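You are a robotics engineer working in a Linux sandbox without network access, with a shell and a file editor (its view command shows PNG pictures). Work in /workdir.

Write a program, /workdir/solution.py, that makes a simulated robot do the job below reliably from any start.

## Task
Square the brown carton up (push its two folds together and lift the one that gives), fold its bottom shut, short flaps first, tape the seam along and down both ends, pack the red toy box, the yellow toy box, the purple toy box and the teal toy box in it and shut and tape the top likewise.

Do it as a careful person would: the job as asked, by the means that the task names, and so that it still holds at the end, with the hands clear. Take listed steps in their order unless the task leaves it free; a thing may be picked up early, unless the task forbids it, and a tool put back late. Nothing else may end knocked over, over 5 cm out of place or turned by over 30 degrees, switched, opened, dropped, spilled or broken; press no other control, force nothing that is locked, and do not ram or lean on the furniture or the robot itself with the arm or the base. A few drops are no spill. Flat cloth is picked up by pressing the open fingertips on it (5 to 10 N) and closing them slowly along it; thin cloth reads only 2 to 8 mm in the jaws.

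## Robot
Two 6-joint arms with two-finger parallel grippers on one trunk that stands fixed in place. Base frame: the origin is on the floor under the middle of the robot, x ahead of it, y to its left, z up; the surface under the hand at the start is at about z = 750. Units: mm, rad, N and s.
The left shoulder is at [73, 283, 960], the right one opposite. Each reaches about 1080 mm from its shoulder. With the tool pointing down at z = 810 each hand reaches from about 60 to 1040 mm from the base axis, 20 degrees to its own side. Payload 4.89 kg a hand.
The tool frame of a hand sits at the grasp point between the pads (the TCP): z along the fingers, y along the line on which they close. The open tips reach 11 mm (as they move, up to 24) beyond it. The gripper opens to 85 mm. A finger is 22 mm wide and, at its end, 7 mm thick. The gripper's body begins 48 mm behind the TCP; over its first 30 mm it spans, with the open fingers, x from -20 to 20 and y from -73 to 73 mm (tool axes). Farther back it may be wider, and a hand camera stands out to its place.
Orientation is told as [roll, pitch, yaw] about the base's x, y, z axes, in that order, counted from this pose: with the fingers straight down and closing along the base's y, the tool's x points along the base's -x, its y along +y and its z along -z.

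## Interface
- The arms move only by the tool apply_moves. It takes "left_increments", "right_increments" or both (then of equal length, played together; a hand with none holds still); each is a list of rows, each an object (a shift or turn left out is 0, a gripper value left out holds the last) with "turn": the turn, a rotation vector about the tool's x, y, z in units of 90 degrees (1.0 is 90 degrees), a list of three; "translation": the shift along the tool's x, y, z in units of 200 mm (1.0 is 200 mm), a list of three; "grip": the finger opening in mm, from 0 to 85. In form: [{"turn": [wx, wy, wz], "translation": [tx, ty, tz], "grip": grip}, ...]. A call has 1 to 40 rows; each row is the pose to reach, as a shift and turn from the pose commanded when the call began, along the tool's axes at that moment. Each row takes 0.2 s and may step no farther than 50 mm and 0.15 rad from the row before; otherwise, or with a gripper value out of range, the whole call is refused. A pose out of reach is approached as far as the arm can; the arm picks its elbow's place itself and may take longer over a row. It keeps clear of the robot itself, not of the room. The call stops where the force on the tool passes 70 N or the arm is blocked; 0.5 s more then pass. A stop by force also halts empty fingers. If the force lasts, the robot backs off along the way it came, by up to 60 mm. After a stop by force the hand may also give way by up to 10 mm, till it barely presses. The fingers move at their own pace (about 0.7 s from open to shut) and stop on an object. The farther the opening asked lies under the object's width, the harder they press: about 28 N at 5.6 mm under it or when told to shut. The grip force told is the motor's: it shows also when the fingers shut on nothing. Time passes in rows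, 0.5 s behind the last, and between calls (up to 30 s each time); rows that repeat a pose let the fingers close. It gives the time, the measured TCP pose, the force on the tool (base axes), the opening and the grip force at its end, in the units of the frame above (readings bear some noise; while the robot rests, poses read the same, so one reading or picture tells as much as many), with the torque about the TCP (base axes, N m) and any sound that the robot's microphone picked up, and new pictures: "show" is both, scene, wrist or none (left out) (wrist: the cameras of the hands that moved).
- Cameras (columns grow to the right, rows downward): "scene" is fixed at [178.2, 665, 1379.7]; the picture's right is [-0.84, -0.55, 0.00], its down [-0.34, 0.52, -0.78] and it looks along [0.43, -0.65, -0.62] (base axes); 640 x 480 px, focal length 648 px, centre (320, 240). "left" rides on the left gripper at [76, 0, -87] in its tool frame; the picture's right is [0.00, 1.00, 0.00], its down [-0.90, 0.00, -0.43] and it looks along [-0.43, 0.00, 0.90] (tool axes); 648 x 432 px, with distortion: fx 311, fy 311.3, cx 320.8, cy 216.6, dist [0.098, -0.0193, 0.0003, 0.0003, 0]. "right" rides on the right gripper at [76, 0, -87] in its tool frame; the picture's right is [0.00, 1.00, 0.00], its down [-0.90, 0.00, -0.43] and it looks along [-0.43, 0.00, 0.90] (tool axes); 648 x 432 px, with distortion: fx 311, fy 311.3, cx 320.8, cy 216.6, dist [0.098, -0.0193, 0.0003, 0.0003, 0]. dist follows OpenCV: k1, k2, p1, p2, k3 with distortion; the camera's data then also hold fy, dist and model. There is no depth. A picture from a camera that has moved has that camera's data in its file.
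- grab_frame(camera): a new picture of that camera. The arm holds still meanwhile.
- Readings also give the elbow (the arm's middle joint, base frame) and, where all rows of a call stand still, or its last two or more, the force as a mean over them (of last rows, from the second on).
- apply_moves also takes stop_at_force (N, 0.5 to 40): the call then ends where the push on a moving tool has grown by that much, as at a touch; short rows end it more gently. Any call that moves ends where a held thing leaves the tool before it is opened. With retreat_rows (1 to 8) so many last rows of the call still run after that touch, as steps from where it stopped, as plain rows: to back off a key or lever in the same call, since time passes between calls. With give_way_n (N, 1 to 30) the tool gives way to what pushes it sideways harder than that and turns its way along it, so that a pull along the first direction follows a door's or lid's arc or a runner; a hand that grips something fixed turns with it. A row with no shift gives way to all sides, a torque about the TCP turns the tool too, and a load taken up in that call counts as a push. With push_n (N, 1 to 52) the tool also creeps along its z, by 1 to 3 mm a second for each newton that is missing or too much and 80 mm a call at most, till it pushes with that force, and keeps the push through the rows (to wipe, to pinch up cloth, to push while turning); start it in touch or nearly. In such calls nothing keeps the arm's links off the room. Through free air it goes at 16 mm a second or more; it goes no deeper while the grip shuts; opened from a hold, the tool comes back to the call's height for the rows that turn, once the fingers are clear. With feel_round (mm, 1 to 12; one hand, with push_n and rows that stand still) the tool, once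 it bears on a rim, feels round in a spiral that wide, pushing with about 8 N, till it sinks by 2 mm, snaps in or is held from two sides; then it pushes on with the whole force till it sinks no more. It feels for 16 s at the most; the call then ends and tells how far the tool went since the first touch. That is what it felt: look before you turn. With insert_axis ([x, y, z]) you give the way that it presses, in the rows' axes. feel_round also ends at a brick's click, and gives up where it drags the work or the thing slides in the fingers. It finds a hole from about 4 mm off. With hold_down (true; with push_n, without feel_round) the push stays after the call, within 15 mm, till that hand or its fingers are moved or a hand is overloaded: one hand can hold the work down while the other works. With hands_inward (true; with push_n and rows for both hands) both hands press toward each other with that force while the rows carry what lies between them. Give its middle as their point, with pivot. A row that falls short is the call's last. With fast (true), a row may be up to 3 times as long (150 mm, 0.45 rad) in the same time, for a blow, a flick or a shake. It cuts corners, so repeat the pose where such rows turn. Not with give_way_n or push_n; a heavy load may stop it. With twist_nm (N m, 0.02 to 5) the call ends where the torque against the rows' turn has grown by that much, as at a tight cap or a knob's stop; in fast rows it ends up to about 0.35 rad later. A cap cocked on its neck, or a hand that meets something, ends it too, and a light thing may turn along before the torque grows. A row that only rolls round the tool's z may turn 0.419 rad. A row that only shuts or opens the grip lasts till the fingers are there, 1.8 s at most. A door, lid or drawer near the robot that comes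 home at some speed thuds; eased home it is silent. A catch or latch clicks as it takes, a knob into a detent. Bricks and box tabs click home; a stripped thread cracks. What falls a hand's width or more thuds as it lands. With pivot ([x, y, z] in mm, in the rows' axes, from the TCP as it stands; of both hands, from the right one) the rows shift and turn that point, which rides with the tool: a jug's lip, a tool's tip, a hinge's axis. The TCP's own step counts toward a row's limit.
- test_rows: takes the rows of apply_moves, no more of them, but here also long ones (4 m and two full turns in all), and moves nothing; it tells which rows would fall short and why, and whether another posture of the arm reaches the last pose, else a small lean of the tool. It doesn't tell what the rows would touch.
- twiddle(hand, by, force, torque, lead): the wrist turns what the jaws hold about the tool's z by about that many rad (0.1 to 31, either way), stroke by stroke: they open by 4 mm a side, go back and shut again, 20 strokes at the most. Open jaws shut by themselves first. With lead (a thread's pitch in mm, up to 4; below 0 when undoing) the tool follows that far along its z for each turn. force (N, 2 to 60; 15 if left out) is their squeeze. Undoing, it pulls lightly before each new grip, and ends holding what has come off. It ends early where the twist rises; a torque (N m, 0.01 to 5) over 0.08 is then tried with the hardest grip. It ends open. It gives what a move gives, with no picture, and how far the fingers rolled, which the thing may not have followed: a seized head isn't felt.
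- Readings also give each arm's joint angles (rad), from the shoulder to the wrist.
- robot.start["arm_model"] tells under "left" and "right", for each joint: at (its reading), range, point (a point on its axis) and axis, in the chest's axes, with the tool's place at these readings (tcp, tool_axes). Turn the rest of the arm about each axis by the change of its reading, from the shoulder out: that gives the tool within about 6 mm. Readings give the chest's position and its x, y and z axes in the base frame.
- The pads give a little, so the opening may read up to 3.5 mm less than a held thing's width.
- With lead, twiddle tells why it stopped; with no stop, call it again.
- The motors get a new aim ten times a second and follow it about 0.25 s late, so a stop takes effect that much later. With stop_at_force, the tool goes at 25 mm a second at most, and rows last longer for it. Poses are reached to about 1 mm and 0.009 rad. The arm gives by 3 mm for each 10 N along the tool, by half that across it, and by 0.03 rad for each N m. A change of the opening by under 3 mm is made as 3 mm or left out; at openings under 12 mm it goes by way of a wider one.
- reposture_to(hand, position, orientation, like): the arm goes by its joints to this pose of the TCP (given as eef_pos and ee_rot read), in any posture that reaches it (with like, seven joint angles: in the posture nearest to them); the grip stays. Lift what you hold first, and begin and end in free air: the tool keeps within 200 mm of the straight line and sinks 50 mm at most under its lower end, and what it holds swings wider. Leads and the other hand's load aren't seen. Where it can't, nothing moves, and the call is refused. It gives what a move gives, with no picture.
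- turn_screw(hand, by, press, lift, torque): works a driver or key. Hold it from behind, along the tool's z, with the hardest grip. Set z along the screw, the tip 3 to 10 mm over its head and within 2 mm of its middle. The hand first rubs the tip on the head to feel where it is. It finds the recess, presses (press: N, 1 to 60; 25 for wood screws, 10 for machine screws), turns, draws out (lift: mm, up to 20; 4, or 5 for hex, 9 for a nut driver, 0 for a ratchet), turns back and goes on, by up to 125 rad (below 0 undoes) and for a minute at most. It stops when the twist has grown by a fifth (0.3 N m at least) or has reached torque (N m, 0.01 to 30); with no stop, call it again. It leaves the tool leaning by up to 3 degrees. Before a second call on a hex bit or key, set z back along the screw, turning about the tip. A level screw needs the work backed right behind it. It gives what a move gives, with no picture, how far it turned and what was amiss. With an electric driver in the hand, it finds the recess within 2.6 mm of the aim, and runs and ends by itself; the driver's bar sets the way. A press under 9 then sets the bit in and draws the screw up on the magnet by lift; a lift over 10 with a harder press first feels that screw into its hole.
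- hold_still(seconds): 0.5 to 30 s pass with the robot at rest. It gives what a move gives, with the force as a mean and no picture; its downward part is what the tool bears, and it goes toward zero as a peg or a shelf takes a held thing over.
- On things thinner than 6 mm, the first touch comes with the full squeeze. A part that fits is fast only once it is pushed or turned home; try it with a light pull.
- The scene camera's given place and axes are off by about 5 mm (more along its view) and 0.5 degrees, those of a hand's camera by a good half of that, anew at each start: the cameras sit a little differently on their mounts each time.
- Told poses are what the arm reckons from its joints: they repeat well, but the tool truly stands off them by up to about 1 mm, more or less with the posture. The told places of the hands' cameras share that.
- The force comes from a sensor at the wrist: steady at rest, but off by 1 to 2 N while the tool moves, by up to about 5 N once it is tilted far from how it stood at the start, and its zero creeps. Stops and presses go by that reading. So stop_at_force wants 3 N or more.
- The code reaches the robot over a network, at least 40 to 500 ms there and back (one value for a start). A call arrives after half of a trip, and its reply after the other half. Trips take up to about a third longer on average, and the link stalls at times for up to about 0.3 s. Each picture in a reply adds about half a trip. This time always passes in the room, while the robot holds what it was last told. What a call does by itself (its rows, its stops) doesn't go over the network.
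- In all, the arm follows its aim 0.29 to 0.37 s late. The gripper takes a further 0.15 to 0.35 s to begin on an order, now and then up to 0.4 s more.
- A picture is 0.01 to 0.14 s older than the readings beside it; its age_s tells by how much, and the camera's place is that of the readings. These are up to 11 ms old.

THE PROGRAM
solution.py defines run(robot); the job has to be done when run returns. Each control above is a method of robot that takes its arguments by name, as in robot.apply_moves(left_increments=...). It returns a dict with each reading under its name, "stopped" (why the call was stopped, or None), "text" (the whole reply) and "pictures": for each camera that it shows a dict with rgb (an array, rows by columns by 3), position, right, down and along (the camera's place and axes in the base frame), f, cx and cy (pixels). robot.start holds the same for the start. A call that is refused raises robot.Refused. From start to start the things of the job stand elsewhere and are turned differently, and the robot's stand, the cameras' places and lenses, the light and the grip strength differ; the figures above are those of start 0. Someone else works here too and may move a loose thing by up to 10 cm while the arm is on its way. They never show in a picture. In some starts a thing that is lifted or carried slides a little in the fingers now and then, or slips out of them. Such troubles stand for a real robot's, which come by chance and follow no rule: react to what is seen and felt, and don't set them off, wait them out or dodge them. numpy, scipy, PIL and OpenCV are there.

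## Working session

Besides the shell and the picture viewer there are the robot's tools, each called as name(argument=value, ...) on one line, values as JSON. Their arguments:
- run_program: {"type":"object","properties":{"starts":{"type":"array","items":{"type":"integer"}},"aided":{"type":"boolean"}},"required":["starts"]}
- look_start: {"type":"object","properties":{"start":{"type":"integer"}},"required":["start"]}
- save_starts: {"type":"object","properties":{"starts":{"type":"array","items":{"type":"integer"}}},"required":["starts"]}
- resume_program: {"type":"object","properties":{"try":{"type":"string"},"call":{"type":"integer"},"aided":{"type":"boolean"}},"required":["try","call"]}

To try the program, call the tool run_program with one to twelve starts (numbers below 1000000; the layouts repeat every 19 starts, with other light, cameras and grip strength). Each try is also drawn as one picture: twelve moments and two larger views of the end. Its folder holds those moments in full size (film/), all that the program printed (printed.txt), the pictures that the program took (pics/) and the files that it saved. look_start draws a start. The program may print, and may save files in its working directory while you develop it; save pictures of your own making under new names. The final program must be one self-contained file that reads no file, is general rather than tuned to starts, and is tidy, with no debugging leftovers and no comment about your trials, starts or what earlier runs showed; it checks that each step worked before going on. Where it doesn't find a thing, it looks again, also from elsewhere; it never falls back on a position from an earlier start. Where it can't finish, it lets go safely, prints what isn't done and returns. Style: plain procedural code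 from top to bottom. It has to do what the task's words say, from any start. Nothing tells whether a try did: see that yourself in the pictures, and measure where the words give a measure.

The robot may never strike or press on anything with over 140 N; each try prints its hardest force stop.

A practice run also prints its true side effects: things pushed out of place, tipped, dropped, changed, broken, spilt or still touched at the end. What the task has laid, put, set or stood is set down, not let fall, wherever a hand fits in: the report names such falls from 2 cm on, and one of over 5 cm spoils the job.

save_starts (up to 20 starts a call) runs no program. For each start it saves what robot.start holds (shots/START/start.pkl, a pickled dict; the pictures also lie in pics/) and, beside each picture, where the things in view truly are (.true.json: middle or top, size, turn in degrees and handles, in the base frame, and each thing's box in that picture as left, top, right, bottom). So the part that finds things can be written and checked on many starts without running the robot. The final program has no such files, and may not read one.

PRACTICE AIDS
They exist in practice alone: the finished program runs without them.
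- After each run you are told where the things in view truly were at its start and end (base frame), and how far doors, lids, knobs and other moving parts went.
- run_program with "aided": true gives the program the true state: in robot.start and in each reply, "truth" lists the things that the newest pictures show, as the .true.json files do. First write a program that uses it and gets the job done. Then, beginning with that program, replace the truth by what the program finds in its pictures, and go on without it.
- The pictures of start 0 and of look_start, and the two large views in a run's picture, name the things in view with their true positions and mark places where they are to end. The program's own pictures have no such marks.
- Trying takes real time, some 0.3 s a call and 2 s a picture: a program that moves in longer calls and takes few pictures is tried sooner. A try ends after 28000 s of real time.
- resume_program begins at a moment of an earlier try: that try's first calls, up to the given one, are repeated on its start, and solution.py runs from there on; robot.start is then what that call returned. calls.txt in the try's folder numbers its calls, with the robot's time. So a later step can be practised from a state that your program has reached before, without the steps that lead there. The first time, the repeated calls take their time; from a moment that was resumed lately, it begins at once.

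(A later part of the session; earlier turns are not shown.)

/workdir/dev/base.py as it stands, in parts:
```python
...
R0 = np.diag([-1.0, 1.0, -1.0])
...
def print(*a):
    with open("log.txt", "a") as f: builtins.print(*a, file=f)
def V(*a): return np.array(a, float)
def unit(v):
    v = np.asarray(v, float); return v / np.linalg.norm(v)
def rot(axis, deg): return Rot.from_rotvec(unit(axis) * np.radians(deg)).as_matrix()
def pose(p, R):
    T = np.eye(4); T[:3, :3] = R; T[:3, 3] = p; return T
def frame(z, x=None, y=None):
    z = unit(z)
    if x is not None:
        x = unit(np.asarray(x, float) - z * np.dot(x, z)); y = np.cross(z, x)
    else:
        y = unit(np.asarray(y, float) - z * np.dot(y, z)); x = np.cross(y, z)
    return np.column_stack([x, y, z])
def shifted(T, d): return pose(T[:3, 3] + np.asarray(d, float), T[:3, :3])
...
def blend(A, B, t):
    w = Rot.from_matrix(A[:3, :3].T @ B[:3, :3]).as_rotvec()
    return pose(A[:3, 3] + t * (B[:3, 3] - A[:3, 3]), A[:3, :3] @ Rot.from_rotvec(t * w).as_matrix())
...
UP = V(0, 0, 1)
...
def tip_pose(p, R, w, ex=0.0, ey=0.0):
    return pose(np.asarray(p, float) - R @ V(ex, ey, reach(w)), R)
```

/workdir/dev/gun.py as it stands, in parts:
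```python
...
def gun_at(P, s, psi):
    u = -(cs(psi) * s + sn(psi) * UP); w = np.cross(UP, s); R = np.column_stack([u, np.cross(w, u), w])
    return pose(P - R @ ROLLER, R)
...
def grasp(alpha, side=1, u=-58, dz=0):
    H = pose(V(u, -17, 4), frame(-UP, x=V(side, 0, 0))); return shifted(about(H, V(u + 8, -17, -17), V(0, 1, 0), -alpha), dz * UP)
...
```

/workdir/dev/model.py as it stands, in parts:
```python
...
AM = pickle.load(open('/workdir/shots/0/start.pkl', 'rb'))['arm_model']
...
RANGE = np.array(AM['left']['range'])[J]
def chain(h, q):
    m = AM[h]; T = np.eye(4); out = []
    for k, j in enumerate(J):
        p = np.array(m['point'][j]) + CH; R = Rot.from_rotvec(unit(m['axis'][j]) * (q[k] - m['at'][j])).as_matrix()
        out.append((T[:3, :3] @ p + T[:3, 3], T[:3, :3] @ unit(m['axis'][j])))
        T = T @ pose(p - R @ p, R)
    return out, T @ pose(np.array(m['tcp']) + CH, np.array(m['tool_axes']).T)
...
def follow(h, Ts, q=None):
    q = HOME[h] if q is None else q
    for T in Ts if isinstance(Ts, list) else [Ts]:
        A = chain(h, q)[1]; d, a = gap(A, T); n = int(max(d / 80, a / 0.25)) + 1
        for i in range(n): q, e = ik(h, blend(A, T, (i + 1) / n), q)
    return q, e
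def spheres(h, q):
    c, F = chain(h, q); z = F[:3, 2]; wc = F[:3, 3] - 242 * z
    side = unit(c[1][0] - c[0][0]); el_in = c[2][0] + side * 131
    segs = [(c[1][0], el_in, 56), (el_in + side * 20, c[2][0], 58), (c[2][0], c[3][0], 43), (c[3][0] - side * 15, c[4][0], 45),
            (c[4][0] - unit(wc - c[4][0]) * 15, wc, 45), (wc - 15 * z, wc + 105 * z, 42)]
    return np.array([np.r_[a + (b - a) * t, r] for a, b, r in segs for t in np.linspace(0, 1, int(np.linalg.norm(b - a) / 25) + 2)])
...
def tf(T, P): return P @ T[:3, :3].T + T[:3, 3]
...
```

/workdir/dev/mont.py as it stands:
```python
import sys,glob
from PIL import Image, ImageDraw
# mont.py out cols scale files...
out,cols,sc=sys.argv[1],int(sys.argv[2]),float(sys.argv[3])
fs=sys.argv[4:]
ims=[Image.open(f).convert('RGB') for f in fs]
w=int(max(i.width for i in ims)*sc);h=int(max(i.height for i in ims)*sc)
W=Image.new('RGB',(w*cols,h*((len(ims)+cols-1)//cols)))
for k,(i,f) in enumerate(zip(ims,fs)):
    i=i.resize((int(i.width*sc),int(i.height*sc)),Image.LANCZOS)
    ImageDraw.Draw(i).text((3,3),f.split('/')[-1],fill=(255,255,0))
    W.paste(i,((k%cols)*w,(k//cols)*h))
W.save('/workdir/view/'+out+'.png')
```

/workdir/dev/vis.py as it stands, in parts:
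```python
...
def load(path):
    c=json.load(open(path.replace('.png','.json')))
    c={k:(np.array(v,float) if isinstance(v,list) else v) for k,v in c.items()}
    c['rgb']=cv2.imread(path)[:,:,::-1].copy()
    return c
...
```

View /workdir/view/a.png

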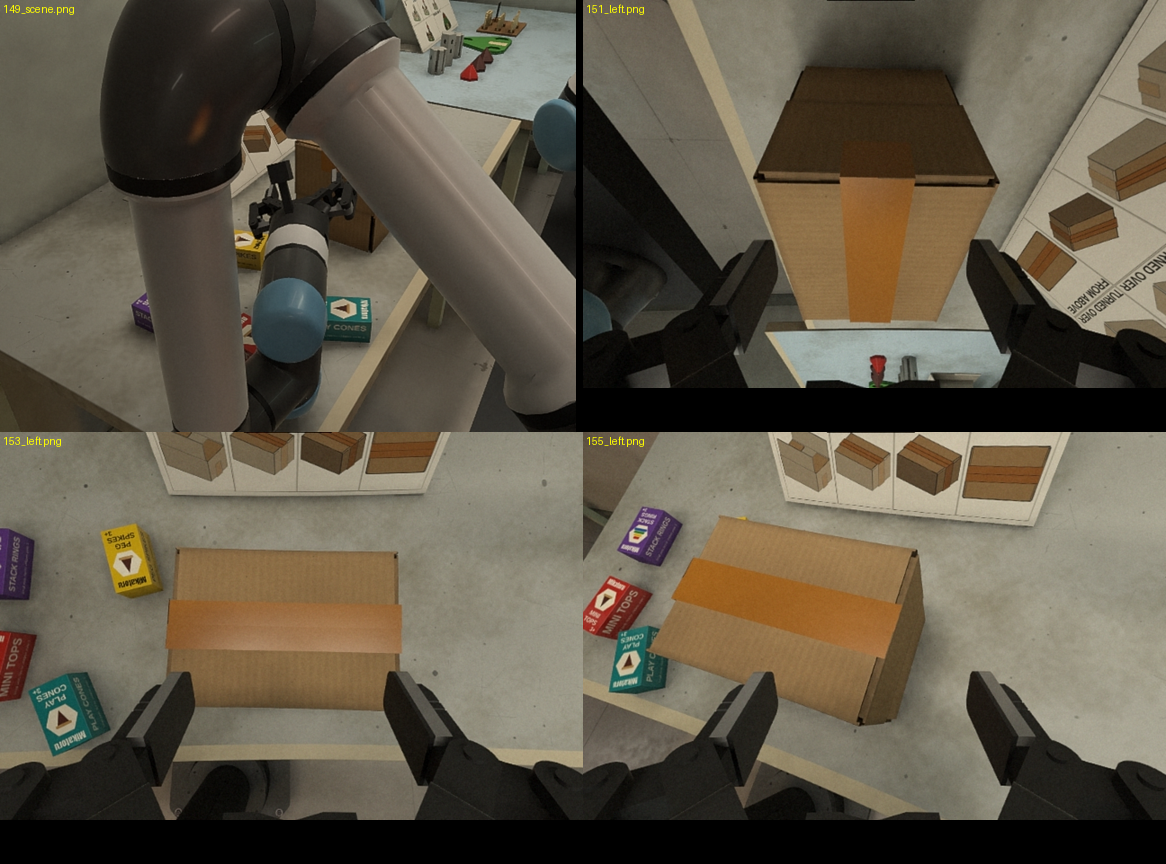

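```bash
cd /workdir; cat > dev/lay.py <<'E'
import json,glob,pickle
def layout(k):
    T={}
    for f in glob.glob('/workdir/shots/%d/pics/*.true.json'%k):
        for t in json.load(open(f))['things']: T[t['name']]=t
    return T
if __name__=='__main__':
  for k in range(19):
    T=layout(k); f=lambda n:('%d,%d,%d'%(*T[n]['centre'][:2],T[n]['yaw']) if n in T else '-')
    print(k,'C',f('brown carton'),'G',f('red tape gun'),'L',f('leaflet'),'T',*[f(c+' toy box') for c in('red','yellow','purple','teal')])
E
python3 dev/lay.py; python3 dev/mont.py a 5 0.42 $(for k in $(seq 0 18); do echo shots/$k/pics/000_scene.png; done)
```

```text
0 C 521,-210,-95 G 516,-571,10 L 856,-169,-85 T 406,64,171 465,261,-133 653,79,80 538,65,9
1 C 487,-160,-90 G 516,-571,10 L 821,-235,-90 T 440,224,-95 604,19,106 596,206,90 382,90,116
2 C 465,-271,-82 G - L - T 378,-39,-92 462,96,48 540,-29,79 649,79,26
3 C 775,-152,-75 G - L 926,88,-56 T 541,104,-135 677,7,-73 452,15,-52 504,224,-70
4 C - G 416,-521,10 L 739,-169,-93 T 310,65,-115 419,76,177 533,90,84 342,206,155
5 C 444,-149,-71 G - L 738,-251,-89 T 330,66,-94 444,250,33 617,23,-65 486,86,90
6 C 510,-54,-92 G - L 774,-198,-84 T 322,28,135 376,206,180 678,137,-10 519,148,70
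7 C 460,-100,-74 G 466,-471,10 L 756,-64,-82 T 521,105,-41 398,238,49 642,247,-167 549,276,173
8 C - G - L 721,-185,-90 T 555,46,6 300,249,137 438,100,4 506,238,-137
9 C - G - L 773,-161,-87 T 671,181,99 377,320,-117 495,147,-45 602,314,74
10 C - G 416,-571,10 L 675,-203,-75 T 265,11,23 477,18,180 604,97,-120 466,199,54
11 C - G - L 836,-131,-82 T 446,94,92 454,290,-174 594,130,112 560,254,172
12 C 434,-29,-69 G - L 799,-202,-88 T 601,167,-44 619,32,-136 482,322,144 351,270,75
13 C - G 416,-471,10 L 768,-4,-89 T 410,137,-122 337,294,101 540,225,-178 280,166,-136
14 C 537,-260,-90 G - L - T 452,-73,-14 466,83,56 697,-98,-178 618,134,141
15 C 497,-259,-55 G - L 863,-187,-92 T 469,94,-107 451,-46,-155 642,-26,-106 595,115,86
16 C 737,-164,-41 G 1016,-428,55 L 993,66,-42 T 537,-128,-35 397,3,156 622,18,-15 719,171,132
17 C 503,-231,-96 G - L - T 506,-50,77 446,60,70 580,76,98 665,220,-146
18 C 446,-108,-101 G - L 771,-185,-90 T 481,73,-25 333,246,55 636,169,30 519,245,-30
```

View /workdir/view/a.png

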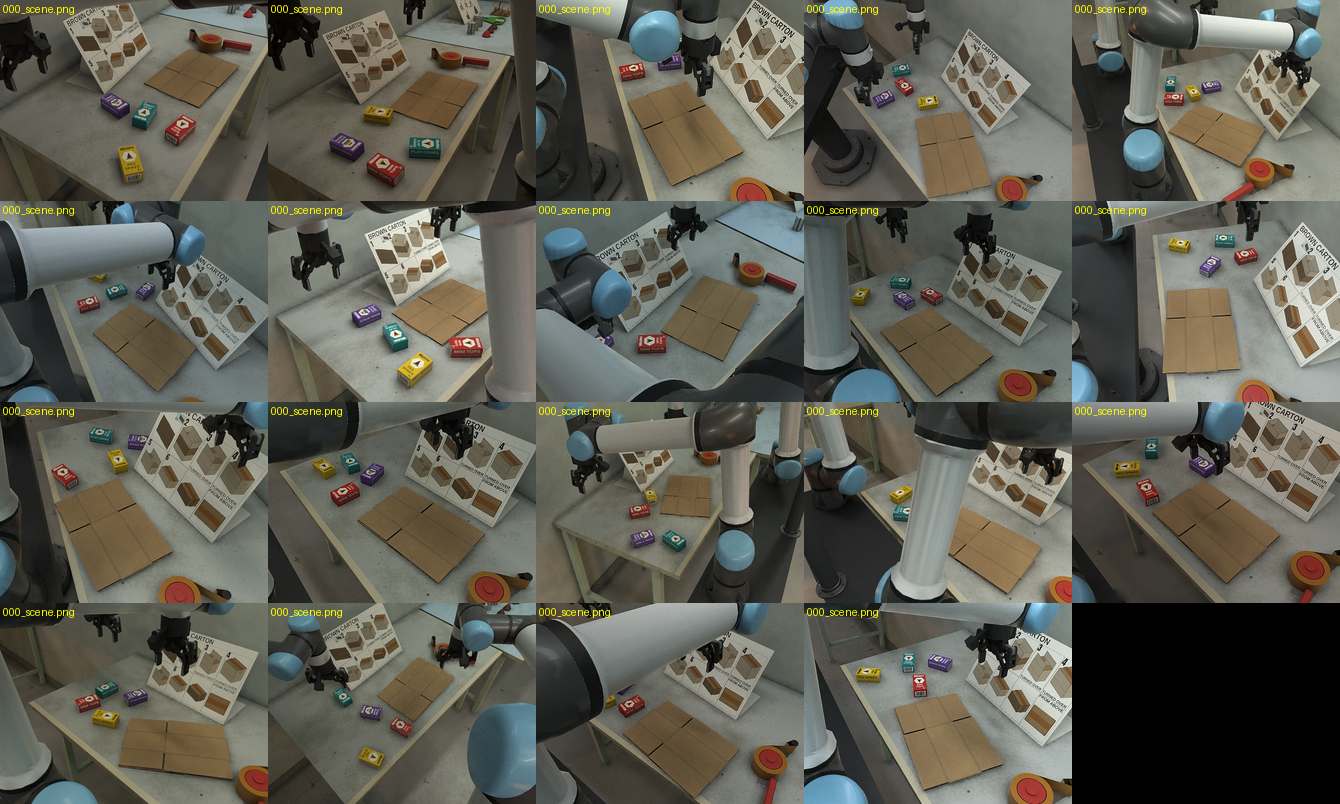

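```bash
cd /workdir/dev; cat > p5.py <<'E'
from model import *
from scipy.spatial.distance import cdist
import itertools,sys
cs=lambda d:np.cos(np.radians(d)); sn=lambda d:np.sin(np.radians(d))
exec(open('gun.py').read())
from base import tip_pose
H=grasp(39.6,dz=3)
GUN=np.array([[139,-50,w,14] for w in(-16,0,16)]+[[31+30*cs(a),10+30*sn(a),0,33] for a in range(0,360,60)]+[[u,-17,0,20] for u in range(-140,-30,25)]+[[100,-25,w,20] for w in (-12,12)])
HAND=np.array([[0,y*s,z,r] for y,z,r in((46,0,14),(52,-22,16),(58,-48,20),(55,-80,20),(25,-65,24)) for s in(1,-1)]+[[0,0,-115,42],[0,0,-145,42],[-45,0,-100,24],[82,0,-101,27],[54,0,-117,22]],float)
def put(T,Sp): return np.c_[tf(T,Sp[:,:3]),Sp[:,3]]
def body(h,q):
    F=chain(h,q)[1]; return np.vstack([spheres(h,q),put(F,HAND)])
def dist(A,B): return (cdist(A[:,:3],B[:,:3])-A[:,3:]-B[:,3]).min()
def own(h,q,extra=None):
    c,F=chain(h,q); A=spheres(h,q); side=unit(c[1][0]-c[0][0]); el=c[2][0]+side*131
    up=np.array([np.r_[c[1][0]+(el-c[1][0])*t,56] for t in np.linspace(0,1,12)]+[np.r_[c[0][0][:2],z,65] for z in(820,870,920,960,990)])
    P=np.vstack([put(F,HAND),A[-14:]]+([extra] if extra is not None else []))
    al=np.vstack([P,A[20:]]); mast=(np.hypot(al[:,0]+20,al[:,1])-al[:,3]-90).min()
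    d=np.degrees(q)
    return min(dist(P,up),mast,(157-abs(d[2]))*6,(abs(d[2])-15)*3,np.degrees(np.minimum(q-RANGE[:,0],RANGE[:,1]-q)).min()*5,(abs(np.degrees(np.arcsin(abs(np.sin(q[4])))))-8)*6)
def hold(C,s,a,az,lam,sign):
    b=V(cs(az),sn(az),0); M=frame(-UP*cs(lam)-b*sn(lam),x=sign*b)
    return tip_pose(C+s*a,M,85,ex=11*np.sign(-M[2,0]))
def study(C,yaw,verbose=True):
    s=V(cs(yaw),sn(yaw),0); G0=pose(V(466,-521,979),rot(UP,10)); q,_=follow('right',G0@H); R=[]
    mid=gun_at(C-s*124+UP*100,s,85)
    q,_=follow('right',[blend(G0,mid,.5)@H,mid@H],q)
    for a,z,psi in((-124,-60,85),(-40,12,85),(100,12,45),(124,-60,43),(124,-60,58)):
        G=gun_at(C+s*a+UP*z,s,psi); q,e=follow('right',G@H,q); g=put(G,GUN)
        R.append((np.vstack([body('right',q),g]),own('right',q,g)-1000*e,np.degrees(q).round()))
    out='C %s yaw %d right %s'%(C[:2],yaw,[int(r[1]) for r in R])
    for name,a,idx in(('ahead',70,(0,1)),('behind',-50,(2,3,4))):
        best=[]
        for daz,lam,sign in itertools.product((-45,-25,0,25,45,135,155,180,205,225),(15,35,50,62),(1,)):
            T=hold(C,s,a,yaw+daz,lam,sign); ql,e=follow('left',[shifted(T,100*UP),T]); B=body('left',ql)
            o=own('left',ql)-1000*e; b=min(dist(B,R[i][0]) for i in idx)
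            best.append((int(min(o,b)),daz,lam,int(o),int(b)))
        out+=' | %s %s'%(name,sorted(best)[::-1][:2])
    print(out,flush=True)
if __name__=='__main__':
  for C in (V(440,-200,929),V(520,-150,929),V(690,-200,929)):
    for yaw in (60,90,120,-60,-90,-110,-135,-160): study(C,yaw)
E
time python3 p5.py
```

```text
C [ 440. -200.] yaw 60 right [79, 140, 86, 83, 95] | ahead [(90, 0, 62, 124, 90), (87, 0, 50, 144, 87)] | behind [(8, 45, 62, 82, 8), (0, 135, 35, 0, 3)]
C [ 440. -200.] yaw 90 right [51, 133, 82, 76, 77] | ahead [(90, 0, 62, 145, 90), (87, 0, 50, 124, 87)] | behind [(-21, -45, 15, 64, -21), (-25, -25, 15, 62, -25)]
C [ 440. -200.] yaw 120 right [-1715, -1864, -12, -35, 18] | ahead [(89, 0, 62, 89, 90), (87, 0, 50, 89, 87)] | behind [(10, -45, 50, 115, 10), (8, -45, 62, 135, 8)]
C [ 440. -200.] yaw -60 right [-8, 21, 109, 125, 145] | ahead [(-20, 135, 62, 136, -20), (-35, 155, 62, 116, -35)] | behind [(103, 155, 62, 124, 103), (100, 155, 50, 108, 100)]
C [ 440. -200.] yaw -90 right [-191, -123, 186, 193, 161] | ahead [(-10, 225, 62, 28, -10), (-16, 225, 50, 33, -16)] | behind [(122, 180, 62, 139, 122), (118, 180, 50, 119, 118)]
C [ 440. -200.] yaw -110 right [-297, -232, 155, 141, 134] | ahead [(19, 225, 35, 52, 19), (10, 225, 50, 54, 10)] | behind [(122, 180, 62, 122, 122), (118, 180, 50, 132, 118)]
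C [ 440. -200.] yaw -135 right [-432, -369, 60, 14, 67] | ahead [(22, -45, 15, 22, 37), (19, 225, 35, 68, 19)] | behind [(122, 180, 62, 151, 122), (118, 180, 50, 147, 118)]
C [ 440. -200.] yaw -160 right [-754, -683, -42, -73, -62] | ahead [(41, -45, 15, 41, 44), (38, -45, 35, 38, 49)] | behind [(103, 205, 62, 148, 103), (88, 225, 62, 120, 88)]
C [ 520. -150.] yaw 60 right [139, 174, 78, 68, 97] | ahead [(90, 0, 62, 136, 90), (87, 0, 50, 184, 87)] | behind [(10, 135, 50, 10, 23), (8, 45, 62, 129, 8)]
C [ 520. -150.] yaw 90 right [112, 193, 76, 51, 86] | ahead [(90, 0, 62, 146, 90), (87, 0, 50, 156, 87)] | behind [(-35, -45, 50, 155, -35), (-40, -45, 35, 136, -40)]
C [ 520. -150.] yaw 120 right [-1862, -1971, -2572, -2669, 62] | ahead [(90, 0, 62, 136, 90), (87, 0, 50, 120, 87)] | behind [(8, -45, 62, 129, 8), (3, -45, 15, 105, 3)]
C [ 520. -150.] yaw -60 right [-2018, -2094, -2064, -2048, -2184] | ahead [(7, 135, 50, 155, 7), (6, 0, 15, 49, 6)] | behind [(118, 180, 62, 133, 118), (117, 180, 50, 117, 117)]
C [ 520. -150.] yaw -90 right [-2134, -2207, -2020, -1947, -2117] | ahead [(10, -45, 50, 10, 52), (7, 225, 35, 71, 7)] | behind [(122, 180, 62, 152, 122), (118, 180, 50, 152, 118)]
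C [ 520. -150.] yaw -110 right [-321, -265, 179, 198, 107] | ahead [(19, 225, 35, 83, 19), (19, -45, 35, 19, 25)] | behind [(120, 180, 62, 120, 122), (118, 180, 50, 168, 118)]
C [ 520. -150.] yaw -135 right [-474, -421, 129, 101, 50] | ahead [(47, -25, 15, 47, 47), (44, -45, 15, 51, 44)] | behind [(122, 180, 62, 156, 122), (118, 180, 50, 166, 118)]
C [ 520. -150.] yaw -160 right [-845, -793, -6, -64, -154] | ahead [(54, -25, 15, 58, 54), (51, 0, 15, 52, 51)] | behind [(103, 205, 62, 142, 103), (100, 205, 50, 152, 100)]
C [ 690. -200.] yaw 60 right [167, 162, -23, -508, 87] | ahead [(77, 0, 50, 77, 87), (74, 0, 62, 74, 90)] | behind [(14, 135, 62, 59, 14), (1, 45, 62, 187, 1)]
C [ 690. -200.] yaw 90 right [193, 172, 112, 101, 123] | ahead [(90, 0, 62, 146, 90), (87, 0, 50, 192, 87)] | behind [(-52, -25, 62, 85, -52), (-55, 25, 62, 179, -55)]
C [ 690. -200.] yaw 120 right [-1842, -1914, -2365, -2407, -2366] | ahead [(90, 0, 62, 186, 90), (87, 0, 50, 165, 87)] | behind [(4, -45, 62, 106, 4), (-6, -45, 50, 90, -6)]
C [ 690. -200.] yaw -60 right [-2163, -2197, -2040, -2036, -2181] | ahead [(2, 135, 50, 69, 2), (0, 135, 62, 86, 0)] | behind [(122, 180, 62, 185, 122), (118, 180, 50, 165, 118)]
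C [ 690. -200.] yaw -90 right [-2227, -2254, -2065, -1967, -2111] | ahead [(19, 225, 35, 127, 19), (10, 225, 50, 132, 10)] | behind [(122, 180, 62, 150, 122), (118, 180, 50, 185, 118)]
C [ 690. -200.] yaw -110 right [-2127, -2151, -2017, -1896, -2074] | ahead [(55, -45, 62, 57, 55), (52, -45, 50, 55, 52)] | behind [(120, 180, 62, 120, 122), (118, 180, 50, 126, 118)]
C [ 690. -200.] yaw -135 right [-459, -403, 113, 136, 34] | ahead [(19, 225, 35, 142, 19), (15, 225, 15, 81, 15)] | behind [(103, 205, 62, 116, 103), (100, 205, 50, 106, 100)]
C [ 690. -200.] yaw -160 right [-779, -734, -57, 21, -288] | ahead [(56, -25, 62, 56, 65), (55, -45, 62, 83, 55)] | behind [(72, 225, 62, 72, 88), (64, 225, 50, 64, 85)]
real	2m13.792s
user	2m13.820s
sys	0m0.072s
```

```bash
cd /workdir/dev; cat > t.py <<'E'
from model import *
np.set_printoptions(precision=3)
for h in AM:
    print(h, np.round(AM[h]['range'],2).tolist())
    for q in (np.zeros(6),):
        c,F=chain(h,q)
        for p,a in c: print('  ',p.round(1),a.round(3))
        print(F.round(2))
E
python3 t.py
```

```text
left [[-2.97, 2.97], [-1.66, 1.95], [0.0, 0.0], [0.03, 2.86], [-1.15, 4.76], [-2.97, 2.97], [-3.05, 3.05]]
   [ 60. 420. 960.] [ 0.  0. -1.]
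   [ 60. 282. 960.] [-0.  1.  0.]
   [  60.  413. 1385.] [-0.  1.  0.]
   [  60.   413.  1777.1] [ 0. -1. -0.]
   [  60.   285.9 1777.1] [ 1.  0. -0.]
   [ 159.9  186.  1777.1] [-0.  1.  0.]
[[  -1.      0.      0.    159.97]
 [  -0.      0.     -1.     43.86]
 [  -0.     -1.     -0.   1777.06]
 [   0.      0.      0.      1.  ]]
right [[-2.97, 2.97], [-1.66, 1.95], [0.0, 0.0], [0.03, 2.86], [-1.15, 4.76], [-2.97, 2.97], [-3.05, 3.05]]
   [  60. -420.  960.] [0. 0. 1.]
   [  60. -282.  960.] [0. 1. 0.]
   [  60. -413. 1385.] [0. 1. 0.]
   [  60.1 -413.  1776.9] [-0. -1. -0.]
   [  60.1 -286.  1776.9] [-1.  0.  0.]
   [ 160.2 -186.1 1776.9] [ 0.  1. -0.]
[[  -1.      0.      0.    160.14]
 [   0.      0.      1.    -43.96]
 [   0.      1.     -0.   1776.87]
 [   0.      0.      0.      1.  ]]
```

```bash
cd /workdir/dev; cat > fm.py <<'E'
import numpy as np, itertools
from scipy.spatial.distance import cdist
from base import V, unit, rot, pose, frame, shifted, about, blend, gap, reach, R0, UP, down, Rot, view_pose, tip_pose
cs=lambda d:np.cos(np.radians(d)); sn=lambda d:np.sin(np.radians(d))
def cr(a,b): return V(a[1]*b[2]-a[2]*b[1],a[2]*b[0]-a[0]*b[2],a[0]*b[1]-a[1]*b[0])
def put(T,Sp): return np.c_[Sp[:,:3]@T[:3,:3].T+T[:3,3],Sp[:,3]]
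def dist(A,B): return (cdist(A[:,:3],B[:,:3])-A[:,3:]-B[:,3]).min()
def hand(w):
    k=w/85
    return np.array([[0,y*s,z,r] for y,z,r in((3+43*k,12-12*k,13),(10+42*k,-8-14*k,15),(26+32*k,-28-20*k,19),(48+7*k,-60-20*k,19),(22,-62,24)) for s in(1,-1)]+[[0,0,-112,40],[0,0,-145,41],[-42,0,-100,25],[82,0,-101,27],[54,0,-117,22]],float)
def seg(a,b,r,n): return np.c_[a+np.linspace(0,1,n)[:,None]*(b-a),np.full(n,r)]
def arm(h,T,w=0,extra=None):
    """returns joints (deg), spheres (upper, fore, wrist+hand), margins"""
    mir=V(1,-1 if h=='left' else 1,1); B=V(60,-420,960); z=T[:3,2]*mir; x=T[:3,0]*mir; W=T[:3,3]*mir-242*z; d=W-B
    q1=np.arctan2(d[1],d[0])-np.arcsin(min(1,134/np.hypot(d[0],d[1]))); f=V(np.cos(q1),np.sin(q1),0); l=V(-f[1],f[0],0)
    q5=np.arccos(np.clip(z@l,-1,1)); th=np.arctan2(-z@f,-z[2]); n=f*np.cos(th)-UP*np.sin(th); W1=W-100*n
    a,b=(W1-B)@f,W1[2]-960; D=np.hypot(a,b); c3=(D*D-425**2-392**2)/(2*425*392); q3=np.arccos(np.clip(c3,-1,1))
    q2=np.arctan2(a,b)-np.arctan2(392*np.sin(q3),425+392*np.cos(q3)); q4=q2+q3-th
    q6=np.arctan2(x@cr(z,-n),-x@n); E=B+425*(f*np.sin(q2)+UP*np.cos(q2))
    q=np.degrees([q1,q2,q3,q4,q5,q6])
    m4=np.r_[mir,1]
    up=np.vstack([seg(B+138*l,E+138*l,56,10),seg(B-140*UP,B+30*UP,65,4)])*m4
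    fore=np.vstack([seg(E+120*l,E+7*l,58,3),seg(E+7*l,W1-127*l,43,10)])*m4
    wr=np.vstack([seg(W1-142*l,W1,45,4),seg(W1-15*n,W,45,4),seg(W-15*z,W+105*z,42,4)])*m4
    hd=put(T,hand(w))
    if extra is not None: hd=np.vstack([hd,extra])
    P=np.vstack([wr[4:],hd]); al=np.vstack([fore,wr,hd])
    mg=dict(own=dist(P,up),mast=(np.hypot(al[:,0]+20,al[:,1])-al[:,3]-90).min(),elbow=(158-q[2])*6,far=812-D,q4=(q[3]+66)*4,q5=(min(q[4],180-q[4])-10)*5,q6=(175-abs(q[5]))*4)
    return q,np.vstack([up,al]),mg
def worst(mg):
    k=min(mg,key=mg.get); return int(mg[k]),k
def sdf(box,P):
    T,half=box; d=np.abs((P[:,:3]-T[:3,3])@T[:3,:3])-half
    return (np.linalg.norm(np.maximum(d,0),axis=1)+np.minimum(d.max(1),0)-P[:,3]).min()
exec(open('gun.py').read())
GUN=np.array([[139,-50,w,14] for w in(-16,0,16)]+[[31+26*cs(a),10+26*sn(a),0,33] for a in range(0,360,60)]+[[u,-17,0,20] for u in range(-140,-30,25)]+[[100,-25,w,20] for w in (-12,12)])
E
cat > p5.py <<'E'
from fm import *
def hold(C,s,a,az,lam,sign):
    b=V(cs(az),sn(az),0); M=frame(-UP*cs(lam)-b*sn(lam),x=sign*b)
    return tip_pose(C+s*a,M,85,ex=11*np.sign(-M[2,0]))
def study(C,yaw,side):
    s=V(cs(yaw),sn(yaw),0); R=[]; H=grasp(38,side,dz=3)
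    for a,z,psi in((-124,-60,85),(-40,12,85),(100,12,45),(124,-60,43),(124,-60,58)):
        G=gun_at(C+s*a+UP*z,s,psi); R.append(arm('right',G@H,22,put(G,GUN)))
    out='C %s yaw %d side %d right %s q6 %s'%(C[:2],yaw,side,min(worst(r[2]) for r in R),[int(r[0][5]) for r in R[::3]])
    for name,a,idx in(('ahead',70,(0,1)),('behind',-50,(2,3,4))):
        best=[]
        for daz,lam,sign in itertools.product((-45,-25,0,25,45,135,155,180,205,225),(15,35,50,62),(1,)):
            q,B,mg=arm('left',hold(C,s,a,yaw+daz,lam,sign),85)
            b=min(dist(B,R[i][1]) for i in idx)
            best.append((int(min(worst(mg)[0],b)),daz,lam))
        out+=' | %s %s'%(name,sorted(best)[::-1][:2])
    print(out,flush=True)
if __name__=='__main__':
  import model
  T=pose(V(500,100,900),rot([1,2,.5],30)@R0)
  for h in('left','right'): print(arm(h,T)[0],np.degrees(model.follow(h,T)[0]))
  for C in (V(440,-200,929),V(520,-100,929),V(690,-200,929)):
    for yaw in (-60,-90,-110,-135,-160,180): study(C,yaw,-1)
    for yaw in (0,30,60): study(C,yaw,1)
E
time python3 p5.py
```

```text
[22.  29.1 86.9 86.7 90.6 28.9] [22.  29.1 86.9 86.7 90.6 28.9]
[30.1 37.3 76.1 94.8 66.9 19.6] [30.1 37.3 76.  94.8 66.9 19.6]
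C [ 440. -200.] yaw -60 side -1 right (73, 'far') q6 [-4, -58] | ahead [(0, 135, 62), (-23, 155, 62)] | behind [(107, 155, 62), (104, 155, 50)]
C [ 440. -200.] yaw -90 side -1 right (122, 'far') q6 [8, -52] | ahead [(-9, 225, 62), (-10, -45, 35)] | behind [(126, 180, 62), (123, 180, 50)]
C [ 440. -200.] yaw -110 side -1 right (142, 'own') q6 [18, -49] | ahead [(23, 225, 35), (11, 225, 50)] | behind [(123, 180, 50), (119, 180, 35)]
C [ 440. -200.] yaw -135 side -1 right (20, 'own') q6 [32, -47] | ahead [(38, -45, 15), (25, -25, 15)] | behind [(123, 180, 50), (119, 180, 35)]
C [ 440. -200.] yaw -160 side -1 right (-56, 'mast') q6 [51, -66] | ahead [(50, -45, 35), (49, -25, 15)] | behind [(56, 205, 62), (46, 225, 62)]
C [ 440. -200.] yaw 180 side -1 right (-130, 'mast') q6 [70, 39] | ahead [(62, -25, 35), (59, -25, 15)] | behind [(95, 205, 35), (93, 225, 62)]
C [ 440. -200.] yaw 0 side 1 right (-15, 'far') q6 [142, 106] | ahead [(56, 45, 62), (53, 45, 50)] | behind [(0, 45, 62), (-14, 25, 62)]
C [ 440. -200.] yaw 30 side 1 right (21, 'far') q6 [105, 94] | ahead [(88, 0, 50), (84, 0, 62)] | behind [(19, 45, 50), (13, 45, 62)]
C [ 440. -200.] yaw 60 side 1 right (76, 'mast') q6 [35, 72] | ahead [(91, 0, 62), (88, 0, 50)] | behind [(5, 45, 62), (0, 135, 35)]
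C [ 520. -100.] yaw -60 side -1 right (-8, 'far') q6 [-2, -54] | ahead [(-1, 135, 62), (-20, -45, 50)] | behind [(126, 180, 62), (123, 180, 50)]
C [ 520. -100.] yaw -90 side -1 right (24, 'far') q6 [12, -47] | ahead [(15, -45, 62), (11, 225, 50)] | behind [(123, 180, 50), (119, 180, 35)]
C [ 520. -100.] yaw -110 side -1 right (42, 'far') q6 [23, -42] | ahead [(23, 225, 35), (17, -45, 35)] | behind [(123, 180, 50), (119, 180, 35)]
C [ 520. -100.] yaw -135 side -1 right (96, 'far') q6 [40, -34] | ahead [(52, -25, 15), (50, -45, 35)] | behind [(126, 180, 62), (123, 180, 50)]
C [ 520. -100.] yaw -160 side -1 right (-1, 'mast') q6 [65, -18] | ahead [(64, -25, 35), (63, 0, 35)] | behind [(107, 205, 62), (104, 205, 50)]
C [ 520. -100.] yaw 180 side -1 right (-45, 'elbow') q6 [89, 88] | ahead [(84, 0, 35), (71, -25, 62)] | behind [(95, 205, 35), (93, 225, 62)]
C [ 520. -100.] yaw 0 side 1 right (-133, 'far') q6 [144, 109] | ahead [(46, 45, 35), (44, 45, 50)] | behind [(34, 45, 35), (22, 135, 62)]
C [ 520. -100.] yaw 30 side 1 right (-103, 'far') q6 [109, 96] | ahead [(82, 0, 35), (71, 25, 62)] | behind [(13, 45, 62), (11, 45, 50)]
C [ 520. -100.] yaw 60 side 1 right (1, 'far') q6 [47, 73] | ahead [(91, 0, 62), (88, 0, 50)] | behind [(13, 45, 62), (-1, 135, 62)]
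C [ 690. -200.] yaw -60 side -1 right (-157, 'far') q6 [-9, -57] | ahead [(0, 135, 62), (-31, 155, 62)] | behind [(126, 180, 62), (123, 180, 50)]
C [ 690. -200.] yaw -90 side -1 right (-78, 'far') q6 [5, -49] | ahead [(14, 225, 35), (11, 225, 50)] | behind [(123, 180, 50), (119, 180, 35)]
C [ 690. -200.] yaw -110 side -1 right (-71, 'far') q6 [15, -43] | ahead [(23, 225, 35), (16, 225, 15)] | behind [(107, 205, 62), (104, 205, 50)]
C [ 690. -200.] yaw -135 side -1 right (-36, 'far') q6 [31, -33] | ahead [(23, 225, 35), (16, 225, 15)] | behind [(93, 225, 62), (90, 225, 50)]
C [ 690. -200.] yaw -160 side -1 right (34, 'far') q6 [53, -11] | ahead [(64, -25, 62), (59, -25, 15)] | behind [(42, 225, 62), (41, -45, 15)]
C [ 690. -200.] yaw 180 side -1 right (39, 'elbow') q6 [77, 51] | ahead [(84, 0, 35), (75, 0, 50)] | behind [(34, -45, 35), (30, -45, 15)]
C [ 690. -200.] yaw 0 side 1 right (-231, 'far') q6 [128, 103] | ahead [(-9, 135, 62), (-25, 135, 50)] | behind [(45, 135, 62), (41, 135, 50)]
C [ 690. -200.] yaw 30 side 1 right (-158, 'far') q6 [77, 85] | ahead [(56, 45, 62), (53, 45, 50)] | behind [(13, 45, 62), (-13, 45, 50)]
C [ 690. -200.] yaw 60 side 1 right (-6, 'far') q6 [23, 48] | ahead [(71, 25, 62), (68, 25, 50)] | behind [(-14, 25, 62), (-23, 45, 62)]
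real	0m1.152s
user	0m1.301s
sys	0m0.036s
```

```bash
cd /workdir/dev; cat > p6.py <<'E'
from p5 import *
def nm(i): return 'up' if i<14 else 'fore' if i<27 else 'wr' if i<39 else 'hand' if i<54 else 'gun'
def pair(A,B):
    D=cdist(A[:,:3],B[:,:3])-A[:,3:]-B[:,3]; i,j=np.unravel_index(D.argmin(),D.shape); return int(D.min()),nm(i)+'-'+nm(j)
H=grasp(38,-1,dz=3)
for C in (V(440,-200,929),V(520,-200,929),V(480,-100,929),V(440,-200,856)):
  for yaw in (-90,-105,-120):
    s=V(cs(yaw),sn(yaw),0); best=[]
    for psi in (80,90,100):
      R=[]
      for a,z in((-124,-60),(-124,20),(-60,12)):
        G=gun_at(C+s*a+UP*z,s,psi); R.append(arm('right',G@H,22,put(G,GUN)))
      for daz,lam in itertools.product((-90,-60,-45,-25,0,180,205,225,240),(0,15,25,35,50,62,70)):
        q,B,mg=arm('left',hold(C,s,75,yaw+daz,lam,1),85 if daz!=-90 else 0)
        b=min(pair(B,r[1]) for r in R); best.append((min(worst(mg),b,*[worst(r[2]) for r in R]),psi,daz,lam))
    best.sort(reverse=True); print(C,yaw,[next(b for b in best if b[2]==d) for d in (-90,-45,225,240)])
E
time python3 p6.py
```

```text
[ 440. -200.  929.] -90 [((10, 'wr-hand'), 100, -90, 35), ((16, 'fore-gun'), 100, -45, 25), ((4, 'wr-gun'), 80, 225, 70), ((17, 'mast'), 100, 240, 62)]
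[ 440. -200.  929.] -105 [((25, 'mast'), 90, -90, 35), ((4, 'wr-hand'), 90, -45, 25), ((30, 'wr-gun'), 80, 225, 50), ((41, 'hand-gun'), 100, 240, 50)]
[ 440. -200.  929.] -120 [((42, 'mast'), 90, -90, 25), ((17, 'mast'), 90, -45, 25), ((51, 'far'), 100, 225, 35), ((51, 'hand-gun'), 90, 240, 35)]
[ 520. -200.  929.] -90 [((21, 'mast'), 80, -90, 50), ((10, 'far'), 90, -45, 50), ((15, 'hand-gun'), 80, 225, 70), ((28, 'wr-gun'), 80, 240, 62)]
[ 520. -200.  929.] -105 [((37, 'wr-gun'), 80, -90, 35), ((18, 'wr-hand'), 80, -45, 35), ((32, 'hand-gun'), 80, 225, 50), ((37, 'hand-gun'), 80, 240, 50)]
[ 520. -200.  929.] -120 [((57, 'mast'), 80, -90, 25), ((31, 'wr-hand'), 80, -45, 25), ((32, 'hand-gun'), 80, 225, 50), ((44, 'wr-hand'), 80, 240, 25)]
[ 480. -100.  929.] -90 [((31, 'far'), 80, -90, 50), ((17, 'wr-up'), 80, -45, 50), ((15, 'wr-gun'), 80, 225, 62), ((31, 'far'), 80, 240, 62)]
[ 480. -100.  929.] -105 [((48, 'far'), 80, -90, 50), ((22, 'wr-hand'), 80, -45, 35), ((32, 'hand-gun'), 80, 225, 50), ((39, 'wr-gun'), 80, 240, 35)]
[ 480. -100.  929.] -120 [((68, 'hand-gun'), 80, -90, 50), ((49, 'mast'), 80, -45, 35), ((32, 'hand-gun'), 80, 225, 50), ((44, 'wr-hand'), 80, 240, 25)]
[ 440. -200.  856.] -90 [((10, 'wr-hand'), 100, -90, 35), ((18, 'fore-gun'), 100, -45, 25), ((4, 'wr-gun'), 80, 225, 70), ((15, 'mast'), 100, 240, 62)]
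[ 440. -200.  856.] -105 [((16, 'mast'), 100, -90, 35), ((12, 'mast'), 100, -45, 25), ((30, 'wr-gun'), 80, 225, 50), ((38, 'mast'), 100, 240, 50)]
[ 440. -200.  856.] -120 [((33, 'mast'), 100, -90, 25), ((24, 'wr-hand'), 100, -45, 15), ((53, 'hand-gun'), 100, 225, 35), ((51, 'hand-gun'), 100, 240, 35)]
real	0m1.292s
user	0m1.340s
sys	0m0.068s
```

```bash
cd /workdir/dev; cat > p6.py <<'E'
from p5 import *
def nm(i): return 'up' if i<14 else 'fore' if i<27 else 'wr' if i<39 else 'hand' if i<54 else 'gun'
def pair(A,B):
    D=cdist(A[:,:3],B[:,:3])-A[:,3:]-B[:,3]; i,j=np.unravel_index(D.argmin(),D.shape); return int(D.min()),nm(i)+'-'+nm(j)
H=grasp(38,-1,dz=3)
for C in (V(440,-200,929),V(500,-170,929),V(500,-330,929),V(440,-80,929)):
  for yaw in (-110,-120,-130,-140):
    s=V(cs(yaw),sn(yaw),0); best=[]
    for psi in (80,90,100):
      R=[]
      for a,z in((-140,-60),(-124,25),(-100,12)):
        G=gun_at(C+s*a+UP*z,s,psi); R.append(arm('right',G@H,22,put(G,GUN)))
      for daz,lam,a,sg in itertools.product((-30,0,210),(0,12,25,35,50),(20,50,80),(1,)):
        q,B,mg=arm('left',hold(C,s,a,yaw+daz,lam,sg),85)
        b=min(pair(B,r[1]) for r in R); best.append((min(worst(mg),b,*[worst(r[2]) for r in R]),psi,daz,lam,a))
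    best.sort(reverse=True); G=gun_at(C+s*130-UP*60,s,43)
    print(C[:2],yaw,worst(arm('right',G@H,22,put(G,GUN))[2]),*[next(b for b in best if b[2]==d) for d in (-30,0,210)])
E
time python3 p6.py; cat ../runs/014_start1/log.txt | cut -c1-170 | head -50
```

```text
[ 440. -200.] -110 (140, 'own') ((20, 'mast'), 90, -30, 25, 50) ((21, 'mast'), 90, 0, 25, 80) ((27, 'wr-gun'), 90, 210, 50, 80)
[ 440. -200.] -120 (98, 'own') ((25, 'wr-hand'), 90, -30, 25, 20) ((21, 'mast'), 90, 0, 25, 50) ((41, 'hand-gun'), 100, 210, 50, 80)
[ 440. -200.] -130 (45, 'own') ((40, 'wr-hand'), 100, -30, 12, 20) ((33, 'wr-hand'), 100, 0, 12, 20) ((56, 'wr-hand'), 100, 210, 25, 80)
[ 440. -200.] -140 (-10, 'own') ((56, 'mast'), 100, -30, 12, 20) ((55, 'wr-hand'), 100, 0, 0, 50) ((68, 'hand-gun'), 100, 210, 25, 80)
[ 500. -170.] -110 (192, 'own') ((30, 'mast'), 80, -30, 35, 50) ((12, 'far'), 90, 0, 50, 20) ((24, 'wr-gun'), 80, 210, 50, 80)
[ 500. -170.] -120 (151, 'own') ((41, 'mast'), 80, -30, 35, 20) ((32, 'mast'), 80, 0, 50, 20) ((32, 'far'), 90, 210, 50, 80)
[ 500. -170.] -130 (104, 'own') ((53, 'wr-hand'), 80, -30, 25, 20) ((42, 'wr-hand'), 90, 0, 25, 20) ((49, 'far'), 90, 210, 25, 80)
[ 500. -170.] -140 (56, 'own') ((66, 'mast'), 90, -30, 12, 50) ((60, 'wr-hand'), 90, 0, 12, 50) ((68, 'wr-hand'), 90, 210, 12, 80)
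[ 500. -330.] -110 (197, 'own') ((-10, 'far'), 100, -30, 25, 20) ((-21, 'far'), 100, 0, 12, 20) ((20, 'hand-gun'), 100, 210, 50, 50)
[ 500. -330.] -120 (176, 'own') ((10, 'far'), 90, -30, 25, 20) ((-3, 'far'), 100, 0, 0, 50) ((37, 'wr-gun'), 90, 210, 50, 80)
[ 500. -330.] -130 (143, 'own') ((28, 'mast'), 80, -30, 25, 20) ((12, 'wr-gun'), 100, 0, 0, 20) ((47, 'wr-gun'), 90, 210, 25, 80)
[ 500. -330.] -140 (101, 'own') ((33, 'far'), 90, -30, 12, 20) ((17, 'far'), 100, 0, 0, 20) ((55, 'wr-hand'), 90, 210, 25, 80)
[440. -80.] -110 (144, 'own') ((39, 'mast'), 80, -30, 50, 20) ((31, 'wr-hand'), 80, 0, 35, 80) ((32, 'far'), 90, 210, 50, 80)
[440. -80.] -120 (96, 'own') ((57, 'mast'), 80, -30, 35, 50) ((35, 'wr-up'), 90, 0, 35, 20) ((48, 'wr-gun'), 90, 210, 25, 80)
[440. -80.] -130 (50, 'own') ((70, 'hand-gun'), 80, -30, 35, 20) ((57, 'wr-hand'), 90, 0, 25, 50) ((55, 'wr-hand'), 90, 210, 25, 80)
[440. -80.] -140 (2, 'mast') ((86, 'mast'), 80, -30, 25, 50) ((75, 'wr-hand'), 90, 0, 12, 80) ((73, 'wr-hand'), 90, 210, 12, 80)
#1 t=63.6 off | R 488,-322,919 e0.5/0.0 F-0.7,-0.9,0.0 w45.2
      bB=0 fB=0 lB=0 rB=0 bT=0 fT=0 lT=0 rT=0 bW=79 lW=100 rW=100 ([489.0, -246.0, 752.0], -90.0, 0, '')
#2 t=65.8 off | R 488,-334,927 e0.3/0.0 F-0.6,-0.4,-0.6 w45.2
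      bB=0 fB=0 lB=0 rB=0 bT=0 fT=0 lT=0 rT=0 bW=84 lW=95 rW=95 ([489.0, -246.0, 752.0], -90.0, 0, '')
#3 t=68.0 off | R 488,-346,935 e0.7/0.0 F-0.7,-0.5,-1.1 w45.2
      bB=0 fB=0 lB=0 rB=0 bT=0 fT=0 lT=0 rT=0 bW=90 lW=89 rW=89 ([489.0, -246.0, 752.0], -90.0, 0, '')
#4 t=70.2 off | R 488,-358,943 e0.9/0.0 F-0.6,-0.7,-0.6 w45.2
      bB=0 fB=0 lB=0 rB=0 bT=0 fT=0 lT=0 rT=0 bW=93 lW=86 rW=86 ([489.0, -246.0, 752.0], -90.0, 0, '')
#5 t=72.5 off | R 488,-370,950 e0.9/0.0 F-0.2,-0.2,-0.2 w45.2
      bB=0 fB=0 lB=0 rB=0 bT=0 fT=0 lT=0 rT=0 bW=93 lW=86 rW=86 ([489.0, -246.0, 752.0], -90.0, 0, '')
#6 t=76.3 off | R 488,-389,1001 e1.2/0.0 F-0.6,-0.7,-0.7 w45.2
      bB=0 fB=0 lB=0 rB=0 bT=0 fT=0 lT=0 rT=0 bW=93 lW=86 rW=86 ([489.0, -246.0, 752.0], -90.0, 0, '')
      bB=0 fB=0 lB=0 rB=0 bT=0 fT=0? lT=0 rT=0 bW=93 lW=86 rW=86 ([489.0, -246.0, 752.0], -90.0, 0, '')
real	0m1.238s
user	0m1.284s
sys	0m0.074s
```

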